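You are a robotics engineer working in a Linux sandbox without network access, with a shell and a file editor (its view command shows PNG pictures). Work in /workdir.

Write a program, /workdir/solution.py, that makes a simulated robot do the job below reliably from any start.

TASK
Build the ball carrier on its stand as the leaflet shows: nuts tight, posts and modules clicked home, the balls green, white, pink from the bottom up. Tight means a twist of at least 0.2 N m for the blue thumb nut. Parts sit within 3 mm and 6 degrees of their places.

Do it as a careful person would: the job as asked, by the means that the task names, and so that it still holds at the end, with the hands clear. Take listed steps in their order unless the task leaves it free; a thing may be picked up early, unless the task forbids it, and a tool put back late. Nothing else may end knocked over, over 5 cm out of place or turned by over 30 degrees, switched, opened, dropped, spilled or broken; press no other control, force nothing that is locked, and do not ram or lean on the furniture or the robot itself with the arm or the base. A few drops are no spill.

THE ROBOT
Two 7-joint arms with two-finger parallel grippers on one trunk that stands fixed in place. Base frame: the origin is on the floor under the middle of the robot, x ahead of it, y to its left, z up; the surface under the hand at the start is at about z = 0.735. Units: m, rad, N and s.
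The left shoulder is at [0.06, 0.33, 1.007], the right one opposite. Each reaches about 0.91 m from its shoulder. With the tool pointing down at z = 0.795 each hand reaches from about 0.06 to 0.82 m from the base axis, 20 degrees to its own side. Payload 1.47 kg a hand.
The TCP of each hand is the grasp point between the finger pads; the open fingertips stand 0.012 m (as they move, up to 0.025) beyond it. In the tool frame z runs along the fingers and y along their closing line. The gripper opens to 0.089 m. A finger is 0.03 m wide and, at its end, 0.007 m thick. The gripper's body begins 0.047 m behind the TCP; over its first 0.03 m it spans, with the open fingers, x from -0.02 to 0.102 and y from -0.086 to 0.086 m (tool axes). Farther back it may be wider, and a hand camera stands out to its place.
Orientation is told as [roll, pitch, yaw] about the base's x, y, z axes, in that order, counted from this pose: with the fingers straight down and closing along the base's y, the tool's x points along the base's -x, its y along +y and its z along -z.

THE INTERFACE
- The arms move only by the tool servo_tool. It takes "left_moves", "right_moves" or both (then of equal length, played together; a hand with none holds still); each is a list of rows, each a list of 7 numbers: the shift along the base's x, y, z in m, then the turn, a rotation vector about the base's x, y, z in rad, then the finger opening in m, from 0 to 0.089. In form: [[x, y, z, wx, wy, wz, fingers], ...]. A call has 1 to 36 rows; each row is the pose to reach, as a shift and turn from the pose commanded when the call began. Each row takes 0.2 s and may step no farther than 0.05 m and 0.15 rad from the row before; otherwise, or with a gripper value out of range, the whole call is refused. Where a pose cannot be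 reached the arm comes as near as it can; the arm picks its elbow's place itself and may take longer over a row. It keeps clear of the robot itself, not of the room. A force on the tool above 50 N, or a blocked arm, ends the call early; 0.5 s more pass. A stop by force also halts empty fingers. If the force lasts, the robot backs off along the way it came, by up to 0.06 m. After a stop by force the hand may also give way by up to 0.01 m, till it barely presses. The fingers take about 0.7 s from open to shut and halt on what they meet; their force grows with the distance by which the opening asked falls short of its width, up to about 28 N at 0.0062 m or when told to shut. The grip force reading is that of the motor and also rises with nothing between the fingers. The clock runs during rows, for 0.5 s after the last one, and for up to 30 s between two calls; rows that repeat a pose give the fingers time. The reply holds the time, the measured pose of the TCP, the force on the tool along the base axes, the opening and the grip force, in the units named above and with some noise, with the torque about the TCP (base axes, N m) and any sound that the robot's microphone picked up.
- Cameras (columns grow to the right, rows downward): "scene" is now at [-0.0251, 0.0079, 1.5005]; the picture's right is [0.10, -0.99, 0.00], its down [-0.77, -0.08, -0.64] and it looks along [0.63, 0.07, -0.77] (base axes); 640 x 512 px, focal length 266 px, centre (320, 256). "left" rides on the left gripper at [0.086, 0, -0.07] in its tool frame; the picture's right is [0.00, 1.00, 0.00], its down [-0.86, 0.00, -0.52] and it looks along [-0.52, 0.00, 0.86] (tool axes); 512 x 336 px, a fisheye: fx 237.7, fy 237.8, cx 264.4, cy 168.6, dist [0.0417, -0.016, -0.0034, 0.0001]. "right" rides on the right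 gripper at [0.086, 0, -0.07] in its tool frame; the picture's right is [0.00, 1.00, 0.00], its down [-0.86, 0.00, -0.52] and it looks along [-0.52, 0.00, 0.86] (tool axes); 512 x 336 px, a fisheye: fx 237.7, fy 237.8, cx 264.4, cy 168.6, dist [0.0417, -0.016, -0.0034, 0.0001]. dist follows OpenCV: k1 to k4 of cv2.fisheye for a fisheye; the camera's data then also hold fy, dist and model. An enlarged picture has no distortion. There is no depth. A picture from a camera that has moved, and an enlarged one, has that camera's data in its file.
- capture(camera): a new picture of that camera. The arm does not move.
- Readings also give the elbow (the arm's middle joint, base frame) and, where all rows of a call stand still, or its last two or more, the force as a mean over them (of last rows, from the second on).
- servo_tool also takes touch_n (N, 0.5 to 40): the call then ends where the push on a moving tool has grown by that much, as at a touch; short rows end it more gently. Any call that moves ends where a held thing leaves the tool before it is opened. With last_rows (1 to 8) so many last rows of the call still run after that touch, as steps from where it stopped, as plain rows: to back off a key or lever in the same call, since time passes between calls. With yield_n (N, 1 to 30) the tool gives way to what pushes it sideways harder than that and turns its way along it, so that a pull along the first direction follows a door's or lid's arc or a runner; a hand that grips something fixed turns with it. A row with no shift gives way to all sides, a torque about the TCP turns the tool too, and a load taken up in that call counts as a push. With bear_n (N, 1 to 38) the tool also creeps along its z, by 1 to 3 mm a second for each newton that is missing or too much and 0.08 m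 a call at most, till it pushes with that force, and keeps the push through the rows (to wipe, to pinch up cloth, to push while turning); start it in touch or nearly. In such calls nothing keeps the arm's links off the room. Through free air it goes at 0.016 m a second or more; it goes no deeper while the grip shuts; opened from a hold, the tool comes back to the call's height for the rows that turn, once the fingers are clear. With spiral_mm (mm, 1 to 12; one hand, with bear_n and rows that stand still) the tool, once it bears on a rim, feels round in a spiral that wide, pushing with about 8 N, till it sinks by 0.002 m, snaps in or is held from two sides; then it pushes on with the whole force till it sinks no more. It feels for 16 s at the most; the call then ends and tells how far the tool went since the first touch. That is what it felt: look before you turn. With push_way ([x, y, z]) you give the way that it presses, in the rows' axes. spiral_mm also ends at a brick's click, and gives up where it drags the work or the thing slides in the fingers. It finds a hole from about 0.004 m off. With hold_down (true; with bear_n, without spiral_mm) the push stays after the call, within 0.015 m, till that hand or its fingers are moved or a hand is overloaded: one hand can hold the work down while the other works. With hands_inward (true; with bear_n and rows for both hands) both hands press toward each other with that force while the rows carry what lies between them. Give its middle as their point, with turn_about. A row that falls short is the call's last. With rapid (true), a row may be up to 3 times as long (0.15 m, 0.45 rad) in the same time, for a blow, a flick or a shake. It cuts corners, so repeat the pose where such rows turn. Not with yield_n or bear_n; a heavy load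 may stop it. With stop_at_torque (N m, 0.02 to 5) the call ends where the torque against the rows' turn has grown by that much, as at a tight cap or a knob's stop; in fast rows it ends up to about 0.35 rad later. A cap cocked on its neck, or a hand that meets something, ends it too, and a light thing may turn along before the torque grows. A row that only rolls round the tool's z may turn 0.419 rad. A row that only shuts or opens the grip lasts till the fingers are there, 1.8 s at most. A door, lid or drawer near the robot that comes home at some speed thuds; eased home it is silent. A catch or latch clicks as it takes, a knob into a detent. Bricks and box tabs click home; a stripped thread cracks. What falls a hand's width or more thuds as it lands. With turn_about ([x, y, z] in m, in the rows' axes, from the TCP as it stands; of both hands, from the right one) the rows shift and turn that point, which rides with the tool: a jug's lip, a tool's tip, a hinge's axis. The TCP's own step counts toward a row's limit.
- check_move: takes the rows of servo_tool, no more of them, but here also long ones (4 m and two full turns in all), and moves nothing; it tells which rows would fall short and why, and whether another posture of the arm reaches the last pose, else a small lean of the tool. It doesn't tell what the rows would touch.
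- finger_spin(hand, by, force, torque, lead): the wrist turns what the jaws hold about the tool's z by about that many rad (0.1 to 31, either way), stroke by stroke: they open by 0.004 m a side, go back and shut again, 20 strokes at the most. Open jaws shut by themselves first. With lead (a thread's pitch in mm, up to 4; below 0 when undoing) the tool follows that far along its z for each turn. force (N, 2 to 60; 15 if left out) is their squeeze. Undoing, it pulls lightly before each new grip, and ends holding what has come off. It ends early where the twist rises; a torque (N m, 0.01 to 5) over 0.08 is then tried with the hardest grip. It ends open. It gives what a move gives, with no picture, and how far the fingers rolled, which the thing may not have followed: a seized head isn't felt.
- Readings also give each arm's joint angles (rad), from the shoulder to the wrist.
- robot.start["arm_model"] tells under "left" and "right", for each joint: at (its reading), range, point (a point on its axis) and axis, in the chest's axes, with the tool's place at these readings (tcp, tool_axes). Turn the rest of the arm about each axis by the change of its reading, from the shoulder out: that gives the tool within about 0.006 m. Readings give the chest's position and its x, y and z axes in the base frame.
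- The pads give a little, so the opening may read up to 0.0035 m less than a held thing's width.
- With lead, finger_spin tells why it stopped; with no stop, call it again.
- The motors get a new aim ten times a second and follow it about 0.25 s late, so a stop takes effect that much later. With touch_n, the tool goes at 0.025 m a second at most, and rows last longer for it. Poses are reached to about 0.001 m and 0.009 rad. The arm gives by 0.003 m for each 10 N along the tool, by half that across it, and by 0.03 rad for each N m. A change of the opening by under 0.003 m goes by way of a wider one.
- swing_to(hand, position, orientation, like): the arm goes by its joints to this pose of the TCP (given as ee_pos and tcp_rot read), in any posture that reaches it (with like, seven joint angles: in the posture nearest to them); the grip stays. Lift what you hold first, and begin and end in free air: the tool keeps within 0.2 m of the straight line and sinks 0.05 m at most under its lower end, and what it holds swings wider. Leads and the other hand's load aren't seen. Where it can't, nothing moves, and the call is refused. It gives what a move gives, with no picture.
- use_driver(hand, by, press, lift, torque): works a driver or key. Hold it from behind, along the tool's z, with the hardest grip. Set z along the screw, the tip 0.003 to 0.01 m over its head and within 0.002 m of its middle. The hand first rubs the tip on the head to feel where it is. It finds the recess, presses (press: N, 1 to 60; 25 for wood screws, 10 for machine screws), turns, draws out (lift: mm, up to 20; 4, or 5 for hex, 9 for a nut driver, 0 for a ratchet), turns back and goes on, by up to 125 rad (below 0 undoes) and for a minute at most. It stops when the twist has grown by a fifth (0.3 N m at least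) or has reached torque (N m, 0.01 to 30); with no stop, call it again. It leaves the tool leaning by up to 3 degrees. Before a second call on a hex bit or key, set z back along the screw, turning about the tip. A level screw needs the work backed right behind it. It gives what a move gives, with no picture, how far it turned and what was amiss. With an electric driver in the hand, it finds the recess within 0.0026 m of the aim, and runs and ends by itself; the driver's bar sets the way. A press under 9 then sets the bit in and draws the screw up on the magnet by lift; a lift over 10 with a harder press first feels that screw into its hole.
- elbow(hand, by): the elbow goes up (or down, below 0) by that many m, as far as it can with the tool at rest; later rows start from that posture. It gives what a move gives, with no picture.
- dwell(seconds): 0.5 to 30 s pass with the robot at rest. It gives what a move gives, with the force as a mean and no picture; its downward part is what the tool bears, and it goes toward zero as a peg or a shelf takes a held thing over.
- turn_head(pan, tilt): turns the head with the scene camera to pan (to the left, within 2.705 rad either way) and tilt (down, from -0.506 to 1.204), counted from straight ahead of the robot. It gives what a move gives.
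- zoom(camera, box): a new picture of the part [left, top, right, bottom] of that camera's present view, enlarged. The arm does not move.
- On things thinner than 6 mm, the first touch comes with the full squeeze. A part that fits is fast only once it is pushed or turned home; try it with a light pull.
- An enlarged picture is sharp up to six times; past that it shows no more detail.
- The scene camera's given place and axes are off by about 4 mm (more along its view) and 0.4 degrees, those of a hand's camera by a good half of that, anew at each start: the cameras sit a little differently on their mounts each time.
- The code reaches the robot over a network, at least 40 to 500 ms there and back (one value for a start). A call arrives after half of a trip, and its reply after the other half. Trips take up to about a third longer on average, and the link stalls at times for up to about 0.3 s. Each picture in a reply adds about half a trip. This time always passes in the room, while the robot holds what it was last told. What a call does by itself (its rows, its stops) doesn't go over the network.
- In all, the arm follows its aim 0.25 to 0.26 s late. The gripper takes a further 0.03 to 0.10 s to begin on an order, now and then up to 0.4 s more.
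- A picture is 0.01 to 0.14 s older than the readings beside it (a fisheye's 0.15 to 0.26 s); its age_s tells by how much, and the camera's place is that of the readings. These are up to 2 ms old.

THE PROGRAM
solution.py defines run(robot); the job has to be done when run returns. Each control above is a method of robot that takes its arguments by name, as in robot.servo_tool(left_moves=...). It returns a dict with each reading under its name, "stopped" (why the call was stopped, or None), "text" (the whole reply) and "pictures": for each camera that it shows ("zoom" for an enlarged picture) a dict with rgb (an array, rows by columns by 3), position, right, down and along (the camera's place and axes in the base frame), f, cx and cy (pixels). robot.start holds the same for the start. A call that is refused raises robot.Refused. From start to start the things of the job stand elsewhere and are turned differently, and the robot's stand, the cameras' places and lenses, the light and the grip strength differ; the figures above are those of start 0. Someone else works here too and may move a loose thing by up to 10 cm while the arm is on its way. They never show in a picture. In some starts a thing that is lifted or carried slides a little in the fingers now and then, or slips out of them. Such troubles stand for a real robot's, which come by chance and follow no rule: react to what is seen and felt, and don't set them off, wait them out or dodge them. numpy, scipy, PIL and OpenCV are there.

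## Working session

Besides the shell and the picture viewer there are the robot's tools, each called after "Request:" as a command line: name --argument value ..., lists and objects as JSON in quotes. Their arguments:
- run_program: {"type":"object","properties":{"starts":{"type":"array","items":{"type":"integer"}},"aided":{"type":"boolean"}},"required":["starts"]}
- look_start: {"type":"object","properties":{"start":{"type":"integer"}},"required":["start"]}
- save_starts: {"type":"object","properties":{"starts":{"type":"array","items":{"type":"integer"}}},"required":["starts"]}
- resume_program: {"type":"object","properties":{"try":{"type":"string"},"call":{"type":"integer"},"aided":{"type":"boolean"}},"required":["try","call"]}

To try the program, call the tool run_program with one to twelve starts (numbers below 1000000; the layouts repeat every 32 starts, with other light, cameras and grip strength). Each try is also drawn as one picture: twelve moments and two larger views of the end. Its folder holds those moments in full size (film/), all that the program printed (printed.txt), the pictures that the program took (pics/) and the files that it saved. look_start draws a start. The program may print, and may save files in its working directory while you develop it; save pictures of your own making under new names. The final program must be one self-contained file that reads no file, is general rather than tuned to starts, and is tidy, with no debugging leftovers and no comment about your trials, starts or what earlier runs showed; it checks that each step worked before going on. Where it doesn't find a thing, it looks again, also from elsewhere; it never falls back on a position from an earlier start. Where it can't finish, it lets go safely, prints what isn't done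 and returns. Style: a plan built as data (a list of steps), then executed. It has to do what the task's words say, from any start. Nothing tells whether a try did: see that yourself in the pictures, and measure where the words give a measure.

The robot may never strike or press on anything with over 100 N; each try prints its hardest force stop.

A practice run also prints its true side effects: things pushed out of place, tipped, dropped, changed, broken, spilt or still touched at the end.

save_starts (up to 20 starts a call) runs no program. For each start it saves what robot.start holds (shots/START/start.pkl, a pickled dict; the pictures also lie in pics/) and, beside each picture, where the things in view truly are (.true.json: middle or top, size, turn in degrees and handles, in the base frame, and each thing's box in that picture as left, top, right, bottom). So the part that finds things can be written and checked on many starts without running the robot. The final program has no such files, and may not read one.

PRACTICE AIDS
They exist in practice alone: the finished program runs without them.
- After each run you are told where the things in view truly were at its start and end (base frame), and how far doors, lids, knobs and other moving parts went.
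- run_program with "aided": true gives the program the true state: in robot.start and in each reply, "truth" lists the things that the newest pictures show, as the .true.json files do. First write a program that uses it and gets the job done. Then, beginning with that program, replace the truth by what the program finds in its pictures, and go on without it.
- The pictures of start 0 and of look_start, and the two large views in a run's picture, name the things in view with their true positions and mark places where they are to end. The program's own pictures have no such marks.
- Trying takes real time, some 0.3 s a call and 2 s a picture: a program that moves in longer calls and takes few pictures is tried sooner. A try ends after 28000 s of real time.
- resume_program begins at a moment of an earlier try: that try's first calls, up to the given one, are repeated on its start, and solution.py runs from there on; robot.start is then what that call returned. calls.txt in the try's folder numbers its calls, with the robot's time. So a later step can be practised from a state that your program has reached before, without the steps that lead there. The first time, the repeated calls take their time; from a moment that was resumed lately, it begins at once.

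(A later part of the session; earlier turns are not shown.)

```bash
cd /workdir; cat src/80_handling.py
```

```text
# ---------------------------------------------------------------- handling

SQUEEZE = 0.02                                           # how far short of a part's width the jaws aim
KEPT = (MM, 0.5 * MM, 0.1 * MM, 0.003, 0.003, 0.01)      # how far off a held part may be, tool axes
SLID = (3 * MM, 0.5 * MM, 3 * MM, 0.02, 0.1, 0.02)       # the same for one that has slid
STEADY = (3 * MM, 3 * MM, 1e-5, 1e-5, 1e-5, 0.01)        # how far off the carrier may be, base axes
SEATED = 3 * MM                                          # a part that stops no higher is down
ENGAGED = 8.6 * MM                                       # a nut that stops no higher has its stud in it
THREAD_PITCH = 1.25                                      # mm
TIGHT = 0.35                                             # N m, the twist that is asked for
TIGHT_ENOUGH = 0.24                                      # N m, where the fingers can give no more
# Where a part is offered, try after try: mm from its place along the tool's x and y.
PROBES = ((0, 0), (0, 0), (1.2, 0), (-1.2, 0), (0, 0), (0, 1), (0, -1), (0, 0), (2.4, 0), (-2.4, 0), (1, 1), (-1, -1))


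@dataclass
class Hold:
    """A part in a hand."""
    arm: Arm
    thing: Thing
    pose: np.ndarray        # in the tool's frame
    width: float
    origin: np.ndarray      # where it was taken from

    @property
    def load(self):
        return self.thing.shape, self.pose

    @property
    def frame(self):
        return self.arm.tool @ self.pose

    @property
    def gripped(self):
        return abs(self.arm.width - self.width) < 3 * MM

    def tool_for(self, frame):
        return frame @ inverse(self.pose)

    def aim_for(self, point):
        """The aim that brings the part's foot to a point without turning the tool."""
        arm = self.arm
        return moved(arm.aim, point - arm.aim[:3, 3] - arm.tool[:3, :3] @ self.pose[:3, 3])

    def height(self, place):
        """How far the part stands above a place."""
        return (apply(self.frame, self.thing.shape.middle) - apply(place, self.thing.shape.middle))[2]

    def check(self):
        if not self.gripped:
            raise Trouble(f"the {self.thing.name} has left the hand")


class Handler:
    """Takes parts, carries them and lets them go."""

    def __init__(self, link, world, mover, lookout):
        self.link, self.world, self.mover, self.lookout = link, world, mover, lookout
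        self.hold = None

    def grip(self, move):
        """Look at a part from close by and close the jaws on it."""
        arm, thing = move.arm, move.thing
        arm.opening = move.opening
        self.mover.travel(arm, backed(thing.frame @ move.pick.tool, LOOK_BACK))
        if not self.lookout.inspect(arm, thing):
            thing.state = "lost"
            raise Trouble(f"the {thing.name} is not where it was")
        tool = thing.frame @ move.pick.tool
        cost, opening = pick_cost(arm, thing, move.pick, around(self.world.cloud(thing), thing.middle))
        if cost > move.cost + 4 or length(turn_between(arm.tool, tool)) > 0.3:
            raise Trouble(f"the {thing.name} lies otherwise than was planned for")
        arm.opening = opening
        between = apply(inverse(tool), thing.skin)
        reach = tip_reach(opening) - between[np.abs(between[:, 0]) < 0.02, 2].min()
        start, before = backed(tool, LOOK_BACK), backed(tool, min(LOOK_BACK, reach + 8 * MM))
        if (arm.follow(glide(arm.aim, start, 0.02) + glide(start, before, 0.015), still=1)
                or arm.slide(tool, 0.005, still=1, touch_n=4)) and length(arm.tool[:3, 3] - tool[:3, 3]) > 2.5 * MM:
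            raise Trouble(f"a finger met something on its way to the {thing.name}")
        arm.set_fingers(move.pick.width - SQUEEZE)
        log("closed", arm.width / MM, move.pick.width / MM, arm.reading("finger_force"), (arm.tool[:3, 3] - tool[:3, 3]) / MM, "elbow", (arm.reading("elbow") - arm.posture(arm.tool).elbow) / MM)
        if not -4.5 * MM < arm.width - move.pick.width < 2 * MM:
            raise Trouble(f"the jaws did not close on the {thing.name}")
        in_hand, symmetry = inverse(arm.tool) @ thing.frame, move.pick.tool @ inverse(move.place.tool)
        in_hand[1, 3] = inverse(move.pick.tool)[1, 3]
        self.hold = Hold(arm, thing, in_hand @ symmetry, arm.width, thing.frame @ symmetry)
        thing.state = "held"
        return self.hold

    def lift(self, hold):
        if hold.arm.slide(moved(hold.arm.aim, UP * LIFT), 0.008):
            raise Trouble(f"the {hold.thing.name} did not come up")
        hold.check()

    def carry(self, hold, tool):
        """Take a part somewhere, and see there how it sits in the hand."""
        self.mover.travel(hold.arm, tool, hold.load)
        self.review(hold)

    def review(self, hold):
        """See how a part sits in the hand."""
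        arm, shape, others = hold.arm, hold.thing.shape, self.world.others()
        hold.check()
        if hold.thing.name in BALLS:
            return
        skin = apply(hold.frame, shape.skin)
        views = [arm.look(near(skin, arm.tool[:3, 3], 0.075), 16)]
        if hold.thing.name == "post":
            views.append(arm.look(skin[shape.skin[:, 2] < 0.075], 8))
        kept, share = fit(views, shape, hold.frame, KEPT, others, (2, 1.2, 1.2), arm.tool[:3, :3])
        slid, slid_share = fit(views, shape, hold.frame, SLID, others, (6, 4, 3, 2, 1.2, 1.2), arm.tool[:3, :3])
        log("review", hold.frame, "kept", share, kept, "slid", slid_share, slid, arm.width / MM)
        if max(share, slid_share) > 0.25:
            hold.pose = inverse(arm.tool) @ (kept if share > 0.6 * slid_share else slid)

    def let_go(self, hold, frame, state):
        """Open the jaws and draw the hand back."""
        arm = hold.arm
        hold.thing.frame, hold.thing.state, self.hold = frame, state, None
        arm.set_fingers(max(arm.width, hold.width + MM + LET_GO))
        arm.slide(backed(arm.aim, LOOK_BACK), 0.012, still=1)

    def offer(self, hold, place, height, probe=(0, 0)):
        """Bring a part upright over a place, and down to that height. Gives the place as it is aimed at."""
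        arm = hold.arm
        aimed = moved(place, arm.tool[:3, :2] @ np.multiply(probe, MM) * [1, 1, 0])
        level = max(height, hold.height(place))
        arm.slide(hold.tool_for(moved(aimed, UP * level)), 0.015, still=1)
        arm.slide(hold.aim_for(aimed[:3, 3] + UP * height), 0.005, still=1, touch_n=3)
        log("above", hold.frame, aimed)
        return aimed

    def lower(self, hold, place, height, touch=3):
        """Go straight down till the part is at that height above a place, or touches. Gives its height."""
        arm = hold.arm
        drop = hold.height(place) - height
        arm.slide(moved(arm.aim, -UP * drop), max(drop / 35, 1.2 * MM), touch_n=touch)
        log("lowered", hold.height(place) / MM, hold.frame, arm.reading("contact_force"), arm.reading("moment"))
        hold.check()
        return hold.height(place)

    def lift_off(self, hold, place, height):
        """Draw a part straight up to that height above a place."""
        hold.arm.slide(moved(hold.arm.aim, UP * max(0, height - hold.height(place))), 0.005)

    def feel(self, hold, push):
        """Rub a part round in a small spiral on what it has met, till it sinks in."""
        hold.arm.follow([hold.arm.aim] * 6, bear_n=push, push_way=[0, 0, -1], spiral_mm=3)
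        log("pressed", hold.frame, hold.arm.reading("contact_force"))
        hold.check()

    def put_down(self, hold, frame):
        """Set a part down on the bench or in its holder."""
        thing = hold.thing
        plugged = thing.name == "post" and tilt_of(frame) < 0.1
        for probe in PROBES if plugged else PROBES[:1]:
            self.lift_off(hold, frame, 0.02)
            self.carry(hold, hold.tool_for(moved(frame, UP * LIFT)))
            self.offer(hold, frame, 13 * MM, probe)
            if self.lower(hold, frame, -4 * MM) > 2 * SEATED and plugged:
                self.feel(hold, 2)
                self.lower(hold, frame, -4 * MM)
            if hold.height(frame) < 2 * SEATED:
                break
        unsure = thing.astray and not plugged or hold.height(frame) > 2 * SEATED
        thing.examined = False
        self.let_go(hold, frame, "lost" if unsure else "loose")

    def stations(self, hold, berth):
        """Poses from which a hand that holds a part may measure the base round its berth."""
        arm, cloud = hold.arm, around(self.world.cloud(), berth.frame[:3, 3])
        hover = hold.tool_for(moved(berth.frame, UP * berth.hover))
        long = hold.thing.shape.radius > 0.1
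        shifts = [(0, -0.075), (0, 0.075)] if long else [(-0.04, 0), (-0.02, -0.045), (-0.02, 0.045)]

        def cost(tool):
            return strain(arm, [tool]) + crowding(clearance(arm, tool, arm.width, cloud, hold.load) - 0.012)

        beside = [min((moved(hover, hover[:3, :2] @ shift * [1, 1, 0] + UP * rise) for rise in (0, 0.015, 0.03)), key=cost)
                  for shift in shifts]
        beside = sorted(beside, key=lambda tool: round(cost(tool), 0))
        beside = beside[:1] + [tool for tool in beside[1:] if cost(tool) < 20]
        return beside if long else [hover] + [tool for tool in beside if cost(tool) < 20]

    def sight(self, hold, base, berth):
        """Carry a part to its berth, and measure the base from there with the same hand."""
        views, best = [], (0, base.frame)
        for tool in self.stations(hold, berth):
            self.carry(hold, tool)
            view = hold.arm.look(near(base.skin, berth.frame[:3, 3], 0.085), 12)
            view.jaws.append((hold.thing.shape, hold.frame))
            views.append(view)
            others = self.world.others(base)
            frame, share = fit(views, base.shape, base.frame, STEADY, others, (4, 3, 2, 1.2, 1.2))
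            if share < 0.68:
                shifted = fit(views, base.shape, locate(view, base.name, base.frame, 0.018, 0.08, others)[0], LYING, others)
                frame, share = shifted if shifted[1] > share + 0.12 else (frame, share)
            log("sight", base.name, share, frame, base.frame)
            best = max(best, (share + 0.06 * len(views), frame), key=lambda one: one[0])
            if best[0] > 0.66:
                break
        if best[0] < 0.55:
            raise Trouble(f"the {base.name} could not be measured")
        change = best[1] @ inverse(base.frame)
        for thing in self.world.things:
            if thing is base or thing.state == base.state == "built":
                thing.frame = squared(change @ thing.frame)
        if len(views) > 1:
            self.carry(hold, hold.tool_for(moved(change @ berth.frame, UP * berth.hover)))

    def mount(self, hold, step):
        """Bring a held part to its place on the carrier and join it there."""
        arm, entry = hold.arm, step.entry * MM
        for attempt, probe in enumerate(PROBES):
            self.sight(hold, self.world.one(step.base), step.berth(self.world))
            place = step.target(self.world)
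            if step.joint == "thread" and tilt_of(POINTING_DOWN @ hold.pose[:3, :3]) > 0.06:
                raise Trouble(f"the {step.part} sits askew in the hand")
            self.offer(hold, place, entry + 4 * MM, probe)
            if getattr(self, step.joint)(hold, step, place, attempt):
                return
            sagged = hold.height(place) - entry
            if 1.5 * MM < sagged < 8 * MM:
                hold.pose = inverse(arm.tool) @ moved(hold.frame, -UP * sagged)
            self.lift_off(hold, place, entry + 14 * MM)
        raise Trouble(f"the {step.part} did not go home")

    def leave(self, hold, step):
        """Let go of a part that is joined, and see that it stays at its place."""
        log("seated", hold.frame, step.target(self.world))
        self.let_go(hold, step.target(self.world), "built")
        if not self.lookout.confirm(hold.arm, hold.thing, step):
            hold.thing.state = "lost"
            raise Trouble(f"the {step.part} is not at its place")

    def rest(self, hold, step, place, attempt):
        """Lower a part till it lies on the one below, feeling its way onto the pegs."""
        if self.lower(hold, place, -3 * MM) > SEATED:
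            self.feel(hold, step.push)
        return hold.height(place) < 1.5 * SEATED

    def fall(self, hold, step, place, attempt):
        """Lower a part as far as the hand can go with it."""
        goal = step.release * MM
        limit = (step.entry - 1) * MM if step.part == "wheelset" else goal + SEATED
        if self.lower(hold, place, goal) > limit and attempt % 2 and step.part != "wheelset":
            self.feel(hold, step.push)
            self.lower(hold, place, min(goal, hold.height(place)))
        return hold.height(place) < limit

    def click(self, hold, step, place, attempt):
        """Push a part down, each time harder, till it is heard to snap."""
        clicks, entered = self.link.clicks, (step.entry - 2) * MM
        if self.lower(hold, place, -4 * MM) > entered and self.link.clicks <= clicks and attempt % 2:
            self.feel(hold, step.push)
        for force in (7, 12):
            if self.link.clicks <= clicks and hold.height(place) < entered:
                self.lower(hold, place, -(2 + 0.6 * force) * MM, force)
        return self.link.clicks > clicks

    def thread(self, hold, step, place, attempt):
        """Set a nut on its stud and spin it down."""
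        if self.lower(hold, place, 0) > ENGAGED:
            self.feel(hold, step.push)
            self.lift_off(hold, hold.frame, 2 * MM)
            if self.lower(hold, place, 0) > ENGAGED:
                return False
        self.review(hold)
        if hold.height(place) > ENGAGED + MM or tilt_of(hold.frame) > 0.08:
            return False
        self.tighten(hold, place)
        return True

    def tighten(self, hold, place):
        """Spin a nut that has its stud in it till it is tight."""
        arm = hold.arm
        for _ in range(8):
            text = self.link.call("finger_spin", hand=arm.side, by=13, force=15, torque=TIGHT, lead=THREAD_PITCH)["text"]
            arm.aim, arm.opening = arm.tool, arm.width
            log("spun", hold.height(place) / MM, hold.frame, arm.reading("contact_force"), arm.width / MM)
            stalled = [float(torque) for torque in re.findall(r"at about (\d+\.\d+) N m", text)]
            if "rose to the torque" in text or max(stalled, default=0) >= TIGHT_ENOUGH:
                if hold.height(place) < 1.5 * SEATED:
                    return
                break
            if arm.width < hold.width:
                break
            centre = [*place[:2, 3], arm.aim[2, 3] + max(0, -hold.height(place))]
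            arm.slide(pose(centre, rotation=tool_axes(yaw_and_lean(arm.aim)[0])), still=1)
        self.let_go(hold, hold.frame, "lost")
        raise Trouble("the nut did not come tight")

    def recover(self):
        """After a trouble: put back what is held, and get the hands clear."""
        hold = self.hold
        if hold and hold.gripped:
            self.lift_off(hold, hold.frame, LIFT)
            self.put_down(hold, hold.origin)
        elif hold:
            hold.thing.frame, hold.thing.state, self.hold = hold.frame, "lost", None
        for arm in self.mover.arms:
            if not arm.parked:
                arm.set_fingers(max(arm.opening, arm.width + LET_GO))
                arm.slide(raised(arm, backed(arm.aim, 0.04), 0), 0.012)

    def abandon(self):
        """Lower a part that could not be put back till it touches something, and leave it there."""
        hold = self.hold
        if hold:
            drop = lowest(hold.thing.shape, hold.frame) + 2 * MM
            hold.arm.slide(moved(hold.arm.aim, -UP * drop), 0.005, touch_n=3)
            self.let_go(hold, hold.frame, "lost")
```

```bash
cd /workdir; cat src/85_choosing.py
```

```text
# ---------------------------------------------------------------- choosing

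EASY = 2.0          # a move that costs less leaves room for error
AWKWARD = 4.5       # a move that costs more is worth some preparation
RIGHTING = 20       # what it adds to a move's cost to turn a part up
ROOM = 0.045        # the clear bench that a part is best set down with, on every side


class Planner:
    """Decides which hand moves which part where."""

    def __init__(self, world, arms):
        self.world, self.arms = world, arms
        self.passed = {}

    def carrier(self, index):
        """The carrier as it will be when the plan has come to that step."""
        return np.vstack([self.world.one("stand").skin]
                         + [apply(step.target(self.world), SHAPES[step.part].skin) for step in PLAN[:index]])

    def cloud_at(self, index, *left_out):
        """All that will stand on the bench when the plan has come to that step."""
        return np.vstack([self.carrier(index)] + [
            thing.skin for thing in self.world.standing(*left_out)
            if thing.state == "fixed" or thing.state == "loose" and turn_of(thing.name) >= index])

    def fetch(self, step, without=None, bound=np.inf):
        """The cheapest way to bring a part straight to the carrier; the nearer part if two are alike."""
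        best, berth = None, step.berth(self.world)
        for thing in sorted(self.world.named(step.part, "loose"), key=lambda thing: length(thing.middle - berth.frame[:3, 3])):
            if thing is not without:
                picker = Picker(self.arms, thing, self.world.cloud(thing, without))
                best = picker.best(berth, best.cost - 0.5 if best else bound) or best
        return best

    def endangered(self):
        """Loose parts that lie in the carrier's way, or will be hard to take once it has grown."""
        for thing in self.world.things:
            if thing.state != "loose" or thing.name in ("chassis", "post"):
                continue
            if length(self.passed.get(thing, UP) - thing.middle) < 5 * MM:
                continue
            index = turn_of(thing.name)
            gap = thing.shape.gap(thing.frame, self.carrier(index)[len(SHAPES["stand"].skin):], 0.13)
            if gap < 8 * MM:
                yield thing
            elif gap < 0.13 and not (later := Picker(self.arms, thing, self.cloud_at(index, thing))).best(bound=EASY):
                now = Picker(self.arms, thing, self.world.cloud(thing)).best()
                if now and not later.best(bound=now.cost + 1):
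                    yield thing
            self.passed[thing] = thing.middle

    def neighbours(self, step):
        """The loose parts that lie close to a step's part or to its place, the nearest first."""
        points = [step.target(self.world)[:3, 3]] + [thing.middle for thing in self.world.named(step.part, "loose")]
        distances = {thing: length(thing.skin[:, None, :2] - np.array(points)[:, :2]).min()
                     for thing in self.world.things if thing.state == "loose" and thing.name != "post"}
        return [thing for thing in sorted(distances, key=distances.get) if distances[thing] < 0.11]

    def preparations(self, step, cost):
        """Parts that are worth setting aside before a step of that cost, each with what that may cost."""
        neighbours = self.neighbours(step)
        for thing in neighbours:
            if self.fetch(step, thing, min(cost - 2.5, 2 * AWKWARD)):
                yield thing, max(cost, 3 * AWKWARD)
        for thing in neighbours:
            if thing.name == step.part:
                yield thing, 1.3 * cost - 3.4
        for thing in neighbours:
            if thing.name != step.part and cost > 4 * AWKWARD:
                yield thing, cost

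    def clear_spots(self, thing, view, cloud, rest):
        """Poses for a part that rests in that way on bare bench, the roomiest first."""
        stand = self.world.one("stand").frame
        grid = level_grid(stand[:3, 3] + [-0.1, 0.03, 0], (0.17, 0.44), 0.02).reshape(-1, 3)
        wider = level_grid(stand[:3, 3] + [-0.1, 0.03, 0], (0.25, 0.52), 0.01)
        tree = cKDTree(np.vstack([cloud, wider[~view.over_bench(wider) & view.shows(wider)]])[:, :2])
        carrier = cKDTree(self.carrier(len(PLAN))[:, :2])
        lying = resting(thing.name, rest)
        folds = folds_of(thing.name, lying)
        rim = contour(*apply(lying, thing.shape.hull).max(0)[:2], 0.01, 0.012)[0]
        spots = []
        for yaw in np.arange(0, 2 * np.pi / folds, np.pi / 2) if folds else [0.0]:
            points = grid[:, None] + np.vstack([rim, rim / 2]) @ turn(UP * yaw).T
            bare = view.sample(np.full(len(grid), "bench"), points, 1).mean(1)
            vacated = thing.shape.distances(apply(inverse(thing.frame), points)).min(-1) < 0.02
            bare += vacated.mean(1)
            room = np.minimum(tree.query(points[..., :2])[0], 0.6 * carrier.query(points[..., :2])[0]).min(1)
            reach = np.max([length(grid[:, :2] - arm.shoulder[:2]) for arm in self.arms], 0)
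            merit = np.minimum(room, ROOM) - 0.1 * np.maximum(reach - 0.58, 0) - 0.02 * length(grid - thing.middle)
            spots += [(merit[k], pose(grid[k], yaw)) for k in np.flatnonzero((bare > 0.85) & (room > 0.012))]
        chosen = []
        for _, frame in sorted(spots, key=lambda spot: -spot[0]):
            if all(length(frame[:3, 3] - other[:3, 3]) > 0.05 or yaw_of(frame) != yaw_of(other) for other in chosen):
                chosen.append(frame)
                yield frame @ lying

    def aside(self, thing, view, bound=np.inf, rest=UPRIGHT):
        """The cheapest move to a clear spot from which a hand can later fetch the part, and that spot."""
        index = turn_of(thing.name)
        later, berth = self.cloud_at(index, thing), PLAN[index].berth(self.world) if rest == UPRIGHT else None
        picker = Picker(self.arms, thing, self.world.cloud(thing))
        easiest = picker.best(bound=min(bound, 40))
        if not easiest:
            return None, None
        least = easiest.cost + RIGHTING * (tilt_of(thing.frame) > 0.5)
        if thing.name == "post":
            spots = [frame for frame in self.world.sockets() if self.world.vacant("post", frame, thing)]
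        else:
            spots = islice(self.clear_spots(thing, view, picker.cloud, rest), 40)
        best = None, None
        for count, frame in enumerate(spots):
            move = picker.best(Berth(frame), min(bound, 2 * least + AWKWARD))
            onward = move and Picker(self.arms, replace(thing, frame=frame), later).best(berth, min(bound - move.cost, 3 * AWKWARD))
            if onward:
                best, bound = (move, frame), move.cost + onward.cost
            if best[0] and bound < least + 0.5 + 0.3 * count:
                break
        return best

    def rescue(self, thing, step, view):
        """The move that takes a fallen part back toward upright, and the spot where it ends."""
        if thing.name == step.part and (tilt_of(thing.frame) < 0.3 or thing.name == "post"):
            picker = Picker(self.arms, thing, self.world.cloud(thing))
            direct = picker.best(step.berth(self.world), AWKWARD)
            if direct:
                return direct, None
        halfway = [rest for rest in RESTS.get(thing.name, ()) if np.abs(rest).max() == 90 and tilt_of(thing.frame) > 2]
        for rest in [UPRIGHT] + halfway:
            move, spot = self.aside(thing, view, rest=rest)
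            if move:
                return move, spot
        return None, None

    def next_move(self, step, view):
        """The next move toward a step, with the spot on the bench where it ends, if it ends on one."""
        for thing in self.world.things:
            if thing.state == "loose" and thing.astray:
                move, spot = self.rescue(thing, step, view)
                if move:
                    return move, spot
        for thing in self.endangered():
            move, spot = self.aside(thing, view)
            if move:
                self.passed[thing] = apply(spot, thing.shape.middle)
                return move, spot
        direct = self.fetch(step)
        if direct and (direct.cost < AWKWARD or step.part == "post"):
            return direct, None
        for thing, bound in self.preparations(step, direct.cost if direct else np.inf):
            move, spot = self.aside(thing, view, bound)
            if move:
                return move, spot
        if direct is None:
            raise Trouble(f"no hand can bring the {step.part}")
        return direct, None
```

```bash
cd /workdir; cat src/90_build.py
```

```text
# ---------------------------------------------------------------- building

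MOVES = 24      # the most that one step may take, with all clearing and trying again
TROUBLES = 9    # the most that may go wrong in one step


class Builder:
    """Works through the plan."""

    def __init__(self, robot):
        self.link, self.world = Link(robot), World()
        self.mover = Mover(self.link, self.world)
        self.lookout = Lookout(self.link, self.world, self.mover)
        self.planner = Planner(self.world, self.mover.arms)
        self.handler = Handler(self.link, self.world, self.mover, self.lookout)

    def persist(self, attempt, *arguments):
        """Repeat an attempt till it tells that it is through; after a trouble, get clear first."""
        troubles, pending = 0, False
        for arm in self.mover.arms:
            arm.shunned.clear()
        for _ in range(MOVES):
            try:
                if pending:
                    self.handler.recover()
                    pending = False
                if attempt(*arguments):
                    return
            except (Trouble, self.link.robot.Refused) as trouble:
                log("TROUBLE", trouble)
                troubles, pending = troubles + 1, True
                if troubles >= TROUBLES:
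                    raise Trouble(str(trouble))
        raise Trouble("it took too many moves")

    def advance(self, step):
        """Make the next move toward a step. Tells whether that was its last."""
        world, handler = self.world, self.handler
        self.lookout.refresh()
        place = step.target(world)
        for thing in world.named(step.part, "loose"):
            if step.joint == "thread" and step.fits(thing.frame, place, ENGAGED / MM):
                return self.retighten(thing, step)
            if step.fits(thing.frame, place):
                thing.frame, thing.state = place, "built"
                return True
        move, spot = self.planner.next_move(step, self.lookout.view)
        log("MOVE", move.thing.name, move.arm.side, round(np.degrees(np.arcsin((move.thing.frame @ move.pick.tool)[2, 0]))), move.cost, move.thing.frame, "to", spot, move.pick.kind)
        goal = move.thing.frame @ move.pick.tool
        try:
            hold = handler.grip(move)
            handler.lift(hold)
            goal = (step.berth(world).frame if spot is None else spot) @ move.place.tool
            if spot is None:
                handler.mount(hold, step)
                handler.leave(hold, step)
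            else:
                handler.put_down(hold, spot)
        except (Trouble, self.link.robot.Refused):
            if move.thing.state != "lost" and not (handler.hold and not handler.hold.gripped):
                move.arm.shunned.append(goal)
            raise
        return spot is None

    def retighten(self, nut, step):
        """Spin down a nut that sits on its stud already. Tells that it is through."""
        nut.frame = pose(nut.frame[:3, 3])
        move = Picker(self.mover.arms, nut, self.world.cloud(nut)).best(Berth(nut.frame, spun=True))
        if move is None:
            raise Trouble("no hand can turn the nut")
        hold = self.handler.grip(move)
        self.handler.tighten(hold, step.target(self.world))
        self.handler.leave(hold, step)
        return True

    def withdraw(self):
        """Set down whatever is still held, and take both hands away."""
        handler = self.handler
        for action in (handler.recover, handler.abandon, *(partial(self.mover.park, arm) for arm in self.mover.arms)):
            try:
                action()
            except (Trouble, self.link.robot.Refused) as trouble:
                print(f"While getting clear: {trouble}.")


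def run(robot):
    builder, steps = Builder(robot), list(PLAN)
    try:
        builder.persist(builder.lookout.survey)
        while steps:
            builder.persist(builder.advance, steps[0])
            steps.pop(0)
        print("The ball carrier is built.")
    except Trouble as trouble:
        print(f"Stopped, because {trouble}. Not mounted: {', '.join(step.part for step in steps)}.")
    builder.withdraw()
```

```bash
cd /workdir; cat src/30_vision.py src/35_search.py
```

```text
# ------------------------------------------------------------------ vision

# Warmth (log red/blue) and greenness of each colour, counted from the bench top's own,
# and the range of its brightness as a multiple of the bench top's.
COLOURS = {
    "yellow": (1.30, 0.42, 0.3, 9), "orange": (1.35, 0.02, 0.3, 9), "red": (1.10, -0.40, 0.2, 9),
    "purple": (0.30, -0.43, 0.1, 0.85), "pink": (0.41, -0.31, 0.55, 9),
    "green": (0.25, 0.44, 0.2, 9), "teal": (-0.28, 0.28, 0.15, 9), "blue": (-0.60, -0.03, 0.15, 9),
    "wood": (0.70, 0.06, 0.3, 9), "brass": (0.62, 0.13, 0.3, 9), "cream": (0.26, 0.025, 0.55, 9),
    "white": (0.18, 0.0, 0.6, 9), "pale": (0.19, 0.06, 0.5, 9), "grey": (0.12, 0.05, 0.5, 9),
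}
GREEN_WEIGHT = 1.5


class View:
    """A picture, with its camera's pose (right, down, along) corrected for the mount's error."""

    def __init__(self, picture, mount=None, bench=None):
        self.picture = picture
        axes = np.column_stack([picture["right"], picture["down"], picture["along"]])
        self.given = squared(pose(picture["position"], rotation=axes))
        self.remount(np.eye(4) if mount is None else mount)
        self.rgb = cv2.GaussianBlur(picture["rgb"].astype(np.float32), (0, 0), 0.7) + 8
        self.bench = self.bench_colour() if bench is None else bench
        self.fields = {}
        self.jaws = []

    def remount(self, mount):
        self.frame = self.given @ mount
        self.eye = self.frame[:3, 3]

    def bench_colour(self):
        """The colour of the bench top, which is the bluish part of a wide picture."""
        pixels = self.rgb[::4, ::4].reshape(-1, 3)
        pixels = pixels[pixels.mean(1) > 0.55 * np.percentile(pixels.mean(1), 80)]
        blueness = pixels[:, 2] / pixels[:, 0]
        low, high = np.percentile(blueness, [72, 92])
        return np.median(pixels[(blueness >= low) & (blueness <= high)], axis=0)

    def project(self, points):
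        """Pixel coordinates of points in the base frame."""
        picture = self.picture
        local = (points - self.eye) @ self.frame[:3, :3]
        scale = 1 / np.maximum(local[..., 2], 1e-6)
        if picture.get("model") == "fisheye":
            off = np.maximum(length(local[..., :2]), 1e-9)
            angle = np.arctan2(off, local[..., 2])
            scale = angle * np.polyval([*picture["dist"][::-1], 1], angle ** 2) / off
        focal = [picture["f"], picture.get("fy", picture["f"])]
        return local[..., :2] * scale[..., None] * focal + [picture["cx"], picture["cy"]]

    def shows(self, points, border=2):
        pixels = self.project(points)
        size = np.array(self.rgb.shape[1::-1])
        return np.all((pixels > border) & (pixels < size - border), axis=-1)

    def covered(self, points, others):
        """Which of the points, all at one height, fall on other things that are not far below them."""
        mask = np.zeros(self.rgb.shape[:2], np.uint8)
        for shape, frame in others:
            for solid in shape.solids:
                skin = apply(frame, solid_skin(solid, max(solid.half) / 3))
                if not solid.bore and skin[:, 2].max() > points[..., 2].min() - 0.012 and self.shows(skin).any():
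                    cv2.fillConvexPoly(mask, cv2.convexHull(self.project(skin).astype(np.int32)), 1)
        return cv2.remap(mask, self.project(points).astype(np.float32), None, cv2.INTER_NEAREST) > 0

    @cached_property
    def bench_top(self):
        """A mask of the bench top, with all that lies on it."""
        _, labels, stats, _ = cv2.connectedComponentsWithStats((self.field("bench", 3) > 0.7).astype(np.uint8))
        large = 1 + np.flatnonzero(stats[1:, cv2.CC_STAT_AREA] > 0.01 * labels.size)
        mask = np.zeros(labels.shape, np.uint8)
        if len(large):
            cv2.fillConvexPoly(mask, cv2.convexHull(cv2.findNonZero(np.isin(labels, large).astype(np.uint8))), 1)
        return cv2.dilate(mask, np.ones((9, 9)))

    def over_bench(self, points):
        return cv2.remap(self.bench_top, self.project(points).astype(np.float32), None, cv2.INTER_NEAREST) > 0

    def pixel_size(self, point):
        return length(point - self.eye) / self.picture["f"]

    def field(self, colour, blur=0):
        """How much each pixel looks like the colour, from 0 to 1."""
        if (colour, blur) not in self.fields:
            self.fields[colour, blur] = (cv2.GaussianBlur(self.field(colour), (0, 0), blur) if blur
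                                         else likeness(self.rgb / self.bench, colour))
        return self.fields[colour, blur]

    def sample(self, colours, points, blur=0):
        """The fields' values at the points, whose first axis goes with the colours."""
        pixels = (self.project(points) - 0.5).astype(np.float32).reshape(len(points), -1, 2)
        values = np.zeros(pixels.shape[:2], np.float32)
        for colour in set(colours):
            rows = colours == colour
            values[rows] = cv2.remap(self.field(colour, blur), pixels[rows], None,
                                     cv2.INTER_LINEAR, borderMode=cv2.BORDER_REPLICATE)
        return values.reshape(points.shape[:-1])


def likeness(relative, colour):
    if colour.startswith("not "):
        return 1 - likeness(relative, colour[4:])
    bright = relative.mean(-1)
    if colour == "shade":
        return -np.log(bright).astype(np.float32)
    red, green, blue = np.moveaxis(np.log(relative), -1, 0)
    warm, greenish = red - blue, GREEN_WEIGHT * (green - (red + blue) / 2)
    if colour == "bench":
        return ((np.hypot(warm, greenish) < 0.11) & (bright > 0.5)).astype(np.float32)
    if colour == "dark":
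        return (np.clip((0.85 - bright) / 0.55, 0, 1)
                * np.clip((0.55 - np.hypot(warm, greenish)) / 0.2, 0, 1)).astype(np.float32)
    a, b, darkest, brightest = COLOURS[colour]
    b *= GREEN_WEIGHT
    strength = np.hypot(a, b)
    along = (warm * a + greenish * b) / strength
    aside = (warm * b - greenish * a) / (0.3 * np.maximum(along, strength) + 0.03)
    result = np.clip(along / strength, 0, 1) * np.exp(-aside ** 4)
    result *= np.clip((1.45 * strength + 0.15 - along) / 0.1, 0, 1)
    result *= np.clip((bright - darkest) / 0.1, 0, 1) * np.clip((brightest - bright) / 0.2, 0, 1)
    return result.astype(np.float32)


def outline(view, shape, frame, others=()):
    """Points, outward normals and colours of the edges of a shape that a view should show."""
    cores, tangents, first, second, rounding, colours, marks = shape.edges
    cores = apply(frame, cores)
    tangents, first, second = (v @ frame[:3, :3].T for v in (tangents, first, second))
    rays = unit(cores - view.eye)
    normals = unit(np.cross(tangents, rays))
    normals *= np.sign(dot(normals, np.where(marks[:, None], second, first + second)))[:, None]
    across = rays - tangents * dot(rays, tangents)[:, None]
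    normals = unit(normals - across * (rounding / length(cores - view.eye) / np.maximum(dot(across, across), 0.09))[:, None])
    points = cores + rounding[:, None] * normals
    keep = np.where(marks, dot(first, rays) < -0.2, dot(first, rays) * dot(second, rays) < 0)
    keep &= (colours != "shade") | (dot(first, rays) < -0.6) & (view.pixel_size(frame[:3, 3]) < 0.5 * MM)
    keep &= view.shows(points, 5)
    points, normals, rays, colours, marks = (v[keep] for v in (points, normals, rays, colours, marks))
    beside = points + np.where(marks[:, None], -1.5 * rays, 0.8 * normals) * MM
    keep = shape.struck(frame, beside, -rays) < 0
    behind = shape.struck(frame, beside, rays)
    backdrop = np.where(behind < 0, "", shape.solid_colours[behind])
    keep &= marks | np.where(np.char.startswith(colours, "not "), np.char.add("not ", backdrop) == colours, backdrop != colours)
    for other, other_frame in [*others, *view.jaws]:
        keep[keep] = other.struck(other_frame, (beside - 2 * MM * rays)[keep], -rays[keep]) < 0
    return points[keep], normals[keep], colours[keep]


def edge_offsets(view, points, normals, colours, reach):
    """How far along each normal the colour ends in the picture, and how clearly."""
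    step = max(0.7 * view.pixel_size(points.mean(0)), 0.1 * MM)
    count = int(reach / step) + 2
    gap = max(2, int(round(0.35 * MM / step)))
    offsets = np.arange(-count - gap, count + gap + 1) * step
    values = view.sample(colours, points[:, None] + offsets[:, None] * normals[:, None])
    drops = sum(values[:, gap - k:-gap - k] - np.roll(values, -k, 1)[:, gap:-gap]
                for k in range(1, gap + 1)) / gap
    offsets = offsets[gap:-gap]
    best = np.argmax(drops * (1 - 0.4 * (offsets / offsets[-1]) ** 2), axis=1)
    inner = np.clip(best, 1, len(offsets) - 2)
    before, peak, after = (drops[np.arange(len(points)), inner + k] for k in (-1, 0, 1))
    shift = np.clip((before - after) / np.minimum(2 * (before - 2 * peak + after), -1e-6), -1, 1)
    return offsets[inner] + shift * step, np.clip((peak - 0.06) / 0.12, 0, 1) * (best == inner)


def robust_step(jacobian, offsets, weights, scale, spread_of, away):
    """Least squares that ignores outliers, with each unknown held to its prior by spread_of."""
    prior = np.diag((0.3 * MM / np.asarray(spread_of)) ** 2)
    step = np.zeros(len(prior))
    for widen in (3, 2, 1.4, 1, 1):
        trust = weights * np.clip(1 - ((offsets - jacobian @ step) / (scale * widen)) ** 2, 0, 1) ** 2
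        step = np.linalg.solve(jacobian.T @ (trust[:, None] * jacobian) + prior,
                               jacobian.T @ (trust * offsets) - prior @ away)
    return step


LYING = (1, 1, 1e-5, 1e-5, 1e-5, 1)      # how freely a fit may shift and turn a thing


def fit(views, shape, start, freedom=LYING, others=(), reaches=(3, 2, 1.2, 1.2), axes=np.eye(3)):
    """Refine a pose against the views' edges. Gives it with the share of edges that agree.

    freedom holds the spread allowed along and about the given axes.
    """
    frame, away = start, np.zeros(6)
    for reach in reaches:
        rows, offsets, weights, tolerance = [], [], [], 0.5 * MM
        for view in views:
            points, normals, colours = outline(view, shape, frame, others)
            if len(points):
                found, clear = edge_offsets(view, points, normals, colours, reach * MM)
                rows.append(np.hstack([normals @ axes, np.cross(points - frame[:3, 3], normals) @ axes]))
                offsets.append(found)
                weights.append(clear)
                tolerance = max(tolerance, view.pixel_size(frame[:3, 3]))
        if sum(map(len, rows)) < 12:
            return start, 0.0
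        rows, offsets, weights = map(np.concatenate, (rows, offsets, weights))
        step = robust_step(rows, offsets, weights, max(reach * MM / 2, tolerance), freedom, away)
        frame, away = moved(frame, axes @ step[:3], axes @ step[3:]), away + step
    return frame, float(np.mean(weights * (np.abs(offsets - rows @ step) < tolerance)))


def contrast(view, shape, frame, shifts, others, grain):
    """For each shift of a shape, how well its edges part its colours from the rest, from 0 to 1."""
    points, normals, colours = outline(view, shape, frame, others)
    few = np.flatnonzero(colours != "shade")[::len(points) // 160 + 1]
    if len(few) < 12:
        return np.zeros(len(shifts))
    blur = round(0.6 * grain / view.pixel_size(frame[:3, 3]) * 2) / 2
    points, normals, colours = points[few, None] + shifts, normals[few, None], colours[few]
    drops = view.sample(colours, points - grain * normals, blur) - view.sample(colours, points + grain * normals, blur)
    return np.clip(drops, -0.2, 0.5).mean(0) * 2


def match(view, shape, guess, shift, yaws=(0.0,), others=()):
    """The best pose among level shifts and yaws round a guess."""
    grain = max(shift / 9, 1.3 * view.pixel_size(guess[:3, 3]))
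    line = np.arange(-np.ceil(shift / grain), np.ceil(shift / grain) + 1) * grain
    shifts = np.stack(np.meshgrid(line, line, [0.0]), -1).reshape(-1, 3)
    frames = [turned(guess, shape.middle, UP * yaw) for yaw in yaws]
    scores = np.array([contrast(view, shape, frame, shifts, others, grain) for frame in frames])
    row, column = np.unravel_index(scores.argmax(), scores.shape)
    return moved(frames[row], shifts[column]) if scores.max() > 0 else guess


def calibrate(views, shape, start, others=()):
    """The error of a camera's mount, from views of one level thing from several sides."""
    mount, frame, away = np.eye(4), start, np.zeros(9)
    spread_of = [1, 1, 1] + [5 * MM] * 3 + [0.01] * 3
    own = [fit([view], shape, match(view, shape, start, 9 * MM, np.radians([-2, 0, 2]), others),
               (1, 1, 3 * MM, 1e-5, 1e-5, 1), others)[0] for view in views]
    for stage in range(5):
        rows, offsets, weights = [], [], []
        for view, own_frame in zip(views, own):
            seen_at = own_frame if stage == 0 else frame
            points, normals, colours = outline(view, shape, seen_at, others)
            found, clear = edge_offsets(view, points, normals, colours, 1.2 * MM)
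            modelled = apply(frame @ inverse(seen_at), points)
            axes = view.frame[:3, :3]
            rows.append(np.hstack([normals[:, :2], np.cross(points - frame[:3, 3], normals)[:, 2:],
                                   -normals @ axes, -np.cross(points - view.eye, normals) @ axes]))
            offsets.append(found + dot(points - modelled, normals))
            weights.append(clear)
        rows, offsets, weights = map(np.concatenate, (rows, offsets, weights))
        step = robust_step(rows, offsets, weights, (6 if stage == 0 else 0.6) * MM, spread_of, away)
        frame, away = moved(frame, [*step[:2], 0], UP * step[2]), away + step
        mount = mount @ pose(step[3:6], rotation=turn(step[6:]))
        for view in views:
            view.remount(mount)
    return mount, frame, float(np.mean(weights * (np.abs(offsets - rows @ step) < 0.5 * MM)))
def stitched(left, right):
    """One picture from two overlapping enlargements of the same view."""
    offset = left["cx"] - right["cx"]
    height, width = left["rgb"].shape[:2]
    rgb = cv2.warpAffine(right["rgb"].astype(np.float32), np.float32([[1, 0, offset], [0, 1, 0]]),
                         (int(width + offset), height), flags=cv2.INTER_CUBIC)
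    overlap = slice(int(offset) + 2, width)
    rgb *= left["rgb"][:, overlap].mean() / rgb[:, overlap].mean()
    seam = int(width + offset) // 2
    rgb[:, :seam] = left["rgb"][:, :seam]
    return dict(left, rgb=np.clip(rgb, 0, 255))


def level_grid(centre, half_spans, grain):
    xs, ys = (np.arange(-int(half / grain), int(half / grain) + 1) * grain for half in half_spans)
    return centre + np.stack(np.meshgrid(xs, ys, [0.0], indexing="ij"), -1)[:, :, 0]


def stencils(view, shape, frame, grain):
    """For each colour, where a shape shows it and where it should end, on the level of its middle."""
    patch = level_grid(apply(frame, shape.middle), [1.3 * shape.radius + 4 * grain] * 2, grain)
    rays = unit(patch - view.eye).reshape(-1, 3)
    struck = shape.struck(frame, np.broadcast_to(view.eye, rays.shape), rays).reshape(patch.shape[:2])
    insides = {colour: (struck >= 0) & (shape.solid_colours[struck] == colour)
               for colour in set(shape.solid_colours) if colour and not colour.startswith("not ")}
    rims = {colour: (cv2.dilate(inside.astype(np.uint8), np.ones((7, 7))) > 0) & (struck < 0)
            for colour, inside in insides.items()}
    inner, outer = (max(1, sum(mask.sum() for mask in masks.values())) for masks in (insides, rims))
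    return {colour: (insides[colour] / inner - 0.8 * rims[colour] / outer).astype(np.float32)
            for colour in insides}


def grain_of(shape):
    return float(np.clip(shape.radius / 14, 2 * MM, 8 * MM))


def yaw_pitch(shape):
    return np.pi / (8 if shape.radius < 0.06 else 20)


def peaks(view, name, centre, half_spans, count, rest=UPRIGHT, heeded=None):
    """Rough poses, best first and with scores, of a thing that rests on the centre's level.

    heeded tells of points which of them are to be looked at.
    """
    shape, lying = SHAPES[name], resting(name, rest)
    grain, folds = grain_of(shape), folds_of(name, lying)
    middle = apply(lying, shape.middle)
    grid = level_grid(centre + middle, half_spans, grain)
    open_to_view = view.shows(grid) & (heeded(grid) if heeded else True)
    yaws = np.arange(0, 2 * np.pi / folds, yaw_pitch(shape)) if folds else [0.0]
    fields, scores = {}, []
    for yaw in yaws:
        total = np.zeros(grid.shape[:2], np.float32)
        for colour, stencil in stencils(view, shape, pose(centre, yaw) @ lying, grain).items():
            if colour not in fields:
                fields[colour] = view.sample(np.full(len(grid), colour), grid, 1) * open_to_view
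            total += cv2.filter2D(fields[colour], -1, stencil, borderType=cv2.BORDER_CONSTANT)
        scores.append(total)
    best_yaw, scores = np.argmax(scores, 0), np.max(scores, 0)
    cells = np.argwhere((scores >= cv2.dilate(scores, np.ones((11, 11)))) & (scores > 0.12))
    return [(pose(grid[cell] - middle, yaws[best_yaw[cell]]) @ lying, float(scores[cell]))
            for cell in sorted(map(tuple, cells), key=lambda cell: -scores[cell])[:count]]


def both_ways(name, frame):
    """A pose, and the same turned end for end where that looks different."""
    ways = (0, np.pi) if folds_of(name, frame) == 1 else (0,)
    return [turned(frame, SHAPES[name].middle, UP * yaw) for yaw in ways]


def search(view, name, centre, half_spans, others=(), count=5, bounded=True, rests=(UPRIGHT,)):
    """The likeliest poses of a thing on an area of the bench, best first, with scores from 0 to 1.

    A bounded search leaves out what lies beyond the bench top's edges.
    """
    def heeded(grid):
        return ~view.covered(grid, others) & (view.over_bench(grid - UP * shape.middle[2]) if bounded else True)

    shape, found = SHAPES[name], []
    for rest in rests:
        for peak, score in peaks(view, name, np.array([*centre[:2], TABLE_Z]), half_spans, count, rest, heeded):
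            frame, share = max((locate(view, LOOKS.get(name, name), guess, 4 * grain_of(shape), yaw_pitch(shape), others)
                                for guess in both_ways(name, peak)), key=lambda tried: tried[1])
            found.append((frame, float(np.sqrt(share * score))))
    return sorted(found, key=lambda one: -one[1])


def locate(view, name, guess, shift, angle, others=(), freedom=LYING):
    """The pose of a thing that lies within that shift and angle of a guess, and how well it fits."""
    shape = SHAPES[name]
    guess = match(view, shape, guess, shift, angle * spread(1, 1, 5) if folds_of(name, guess) else [0], others)
    reach = max(view.pixel_size(guess[:3, 3]) / MM, 0.8)
    return fit([view], shape, guess, freedom, others, np.array([3.5, 2.2, 1.5, 1.5]) * reach)


FREE = (0.02, 0.02, 0.02, 0.5, 0.5, 0.5)        # the freedom of a thing that may lie in any way


def sketches(views, name, point, span):
    """Rough poses, best first, of a thing that lies near a point in any way."""
    shape, found = SHAPES[name], []
    grain, floor = grain_of(shape), max(point[2] - 0.04, TABLE_Z)
    for view, rest, level in product(views, RESTS.get(name, [UPRIGHT]), (floor, floor + 0.04)):
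        for peak, _ in peaks(view, name, np.array([*point[:2], level]), (span, span), 2, rest):
            ray = view.eye - apply(peak, shape.middle)
            shifts = np.arange(max(-0.03, TABLE_Z - level), 0.03, 0.7 * grain)[:, None] * ray / ray[2]
            for frame in both_ways(name, peak):
                scores = sum(contrast(each, shape, frame, shifts, (), 1.2 * grain) for each in views)
                found.append((scores.max(), rest, moved(frame, shifts[scores.argmax()])))
    kept = []
    for _, rest, frame in sorted(found, key=lambda one: -one[0]):
        alike = [other for other_rest, other in kept if other_rest == rest]
        if len(alike) < 5 and all(length(apply(frame, shape.hull) - apply(other, shape.hull)).max() > 2 * grain
                                  for other in alike):
            kept.append((rest, frame))
    return [frame for _, frame in kept]


def reconstruct(views, name, guesses, others, possible):
    """The pose, in all six degrees, that best explains several views; with its share of agreeing edges."""
    shape = SHAPES[name]
    reaches = [*np.array([2.5, 1.8, 1.2]) * grain_of(shape) / MM, 2, 1.2, 1.2]

    def refined(guess):
        frame = fit(views, shape, guess, FREE, (), reaches[:3])[0]
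        frame, share = fit(views, shape, frame, FREE, others, reaches[2:])
        edges = sum(len(outline(view, shape, frame, others)[0]) for view in views)
        return edges * (share - 0.4) if possible(frame) else -np.inf, frame, share

    tried = sorted(map(refined, guesses), key=lambda one: -one[0])
    for angle in (0.4, 0.2) if name not in BALLS else ():
        tried += [refined(turned(frame, shape.middle, turn(UP * yaw) @ [angle, 0, 0]))
                  for _, frame, _ in tried[:2] for yaw in np.arange(4) * np.pi / 2 + yaw_of(frame)]
        tried.sort(key=lambda one: -one[0])
    return tried[0][1:] if tried and tried[0][0] > 0 else (None, 0.0)


def changes(view, before, shape, area):
    """Rays from the eye to where a view shows a shape's colours and an earlier one did not."""
    grid = level_grid(np.array([*area.mean(0), TABLE_Z]), np.ptp(area, axis=0) / 2 + 0.05, 3 * MM)
    change = np.log(view.rgb / before.rgb)
    view.fields["new", 0] = np.clip((np.abs(change - np.median(change, (0, 1))).max(-1) - 0.07) / 0.1, 0, 1)
    colours = {str(colour) for colour in shape.solid_colours if colour and not colour.startswith("not ")}
    sampled = {colour: view.sample(np.full(len(grid), colour), grid) for colour in [*colours, "new"]}
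    fresh = sampled.pop("new") * np.max([*sampled.values()], 0) * view.shows(grid)
    fresh = cv2.GaussianBlur(fresh, (0, 0), shape.radius / (8 * MM))
    cells = np.argwhere((fresh >= cv2.dilate(fresh, np.ones((21, 21)))) & (fresh > max(0.02, 0.3 * fresh.max())))
    return [grid[cell] - view.eye for cell in sorted(map(tuple, cells), key=lambda cell: -fresh[cell])[:2]]
```

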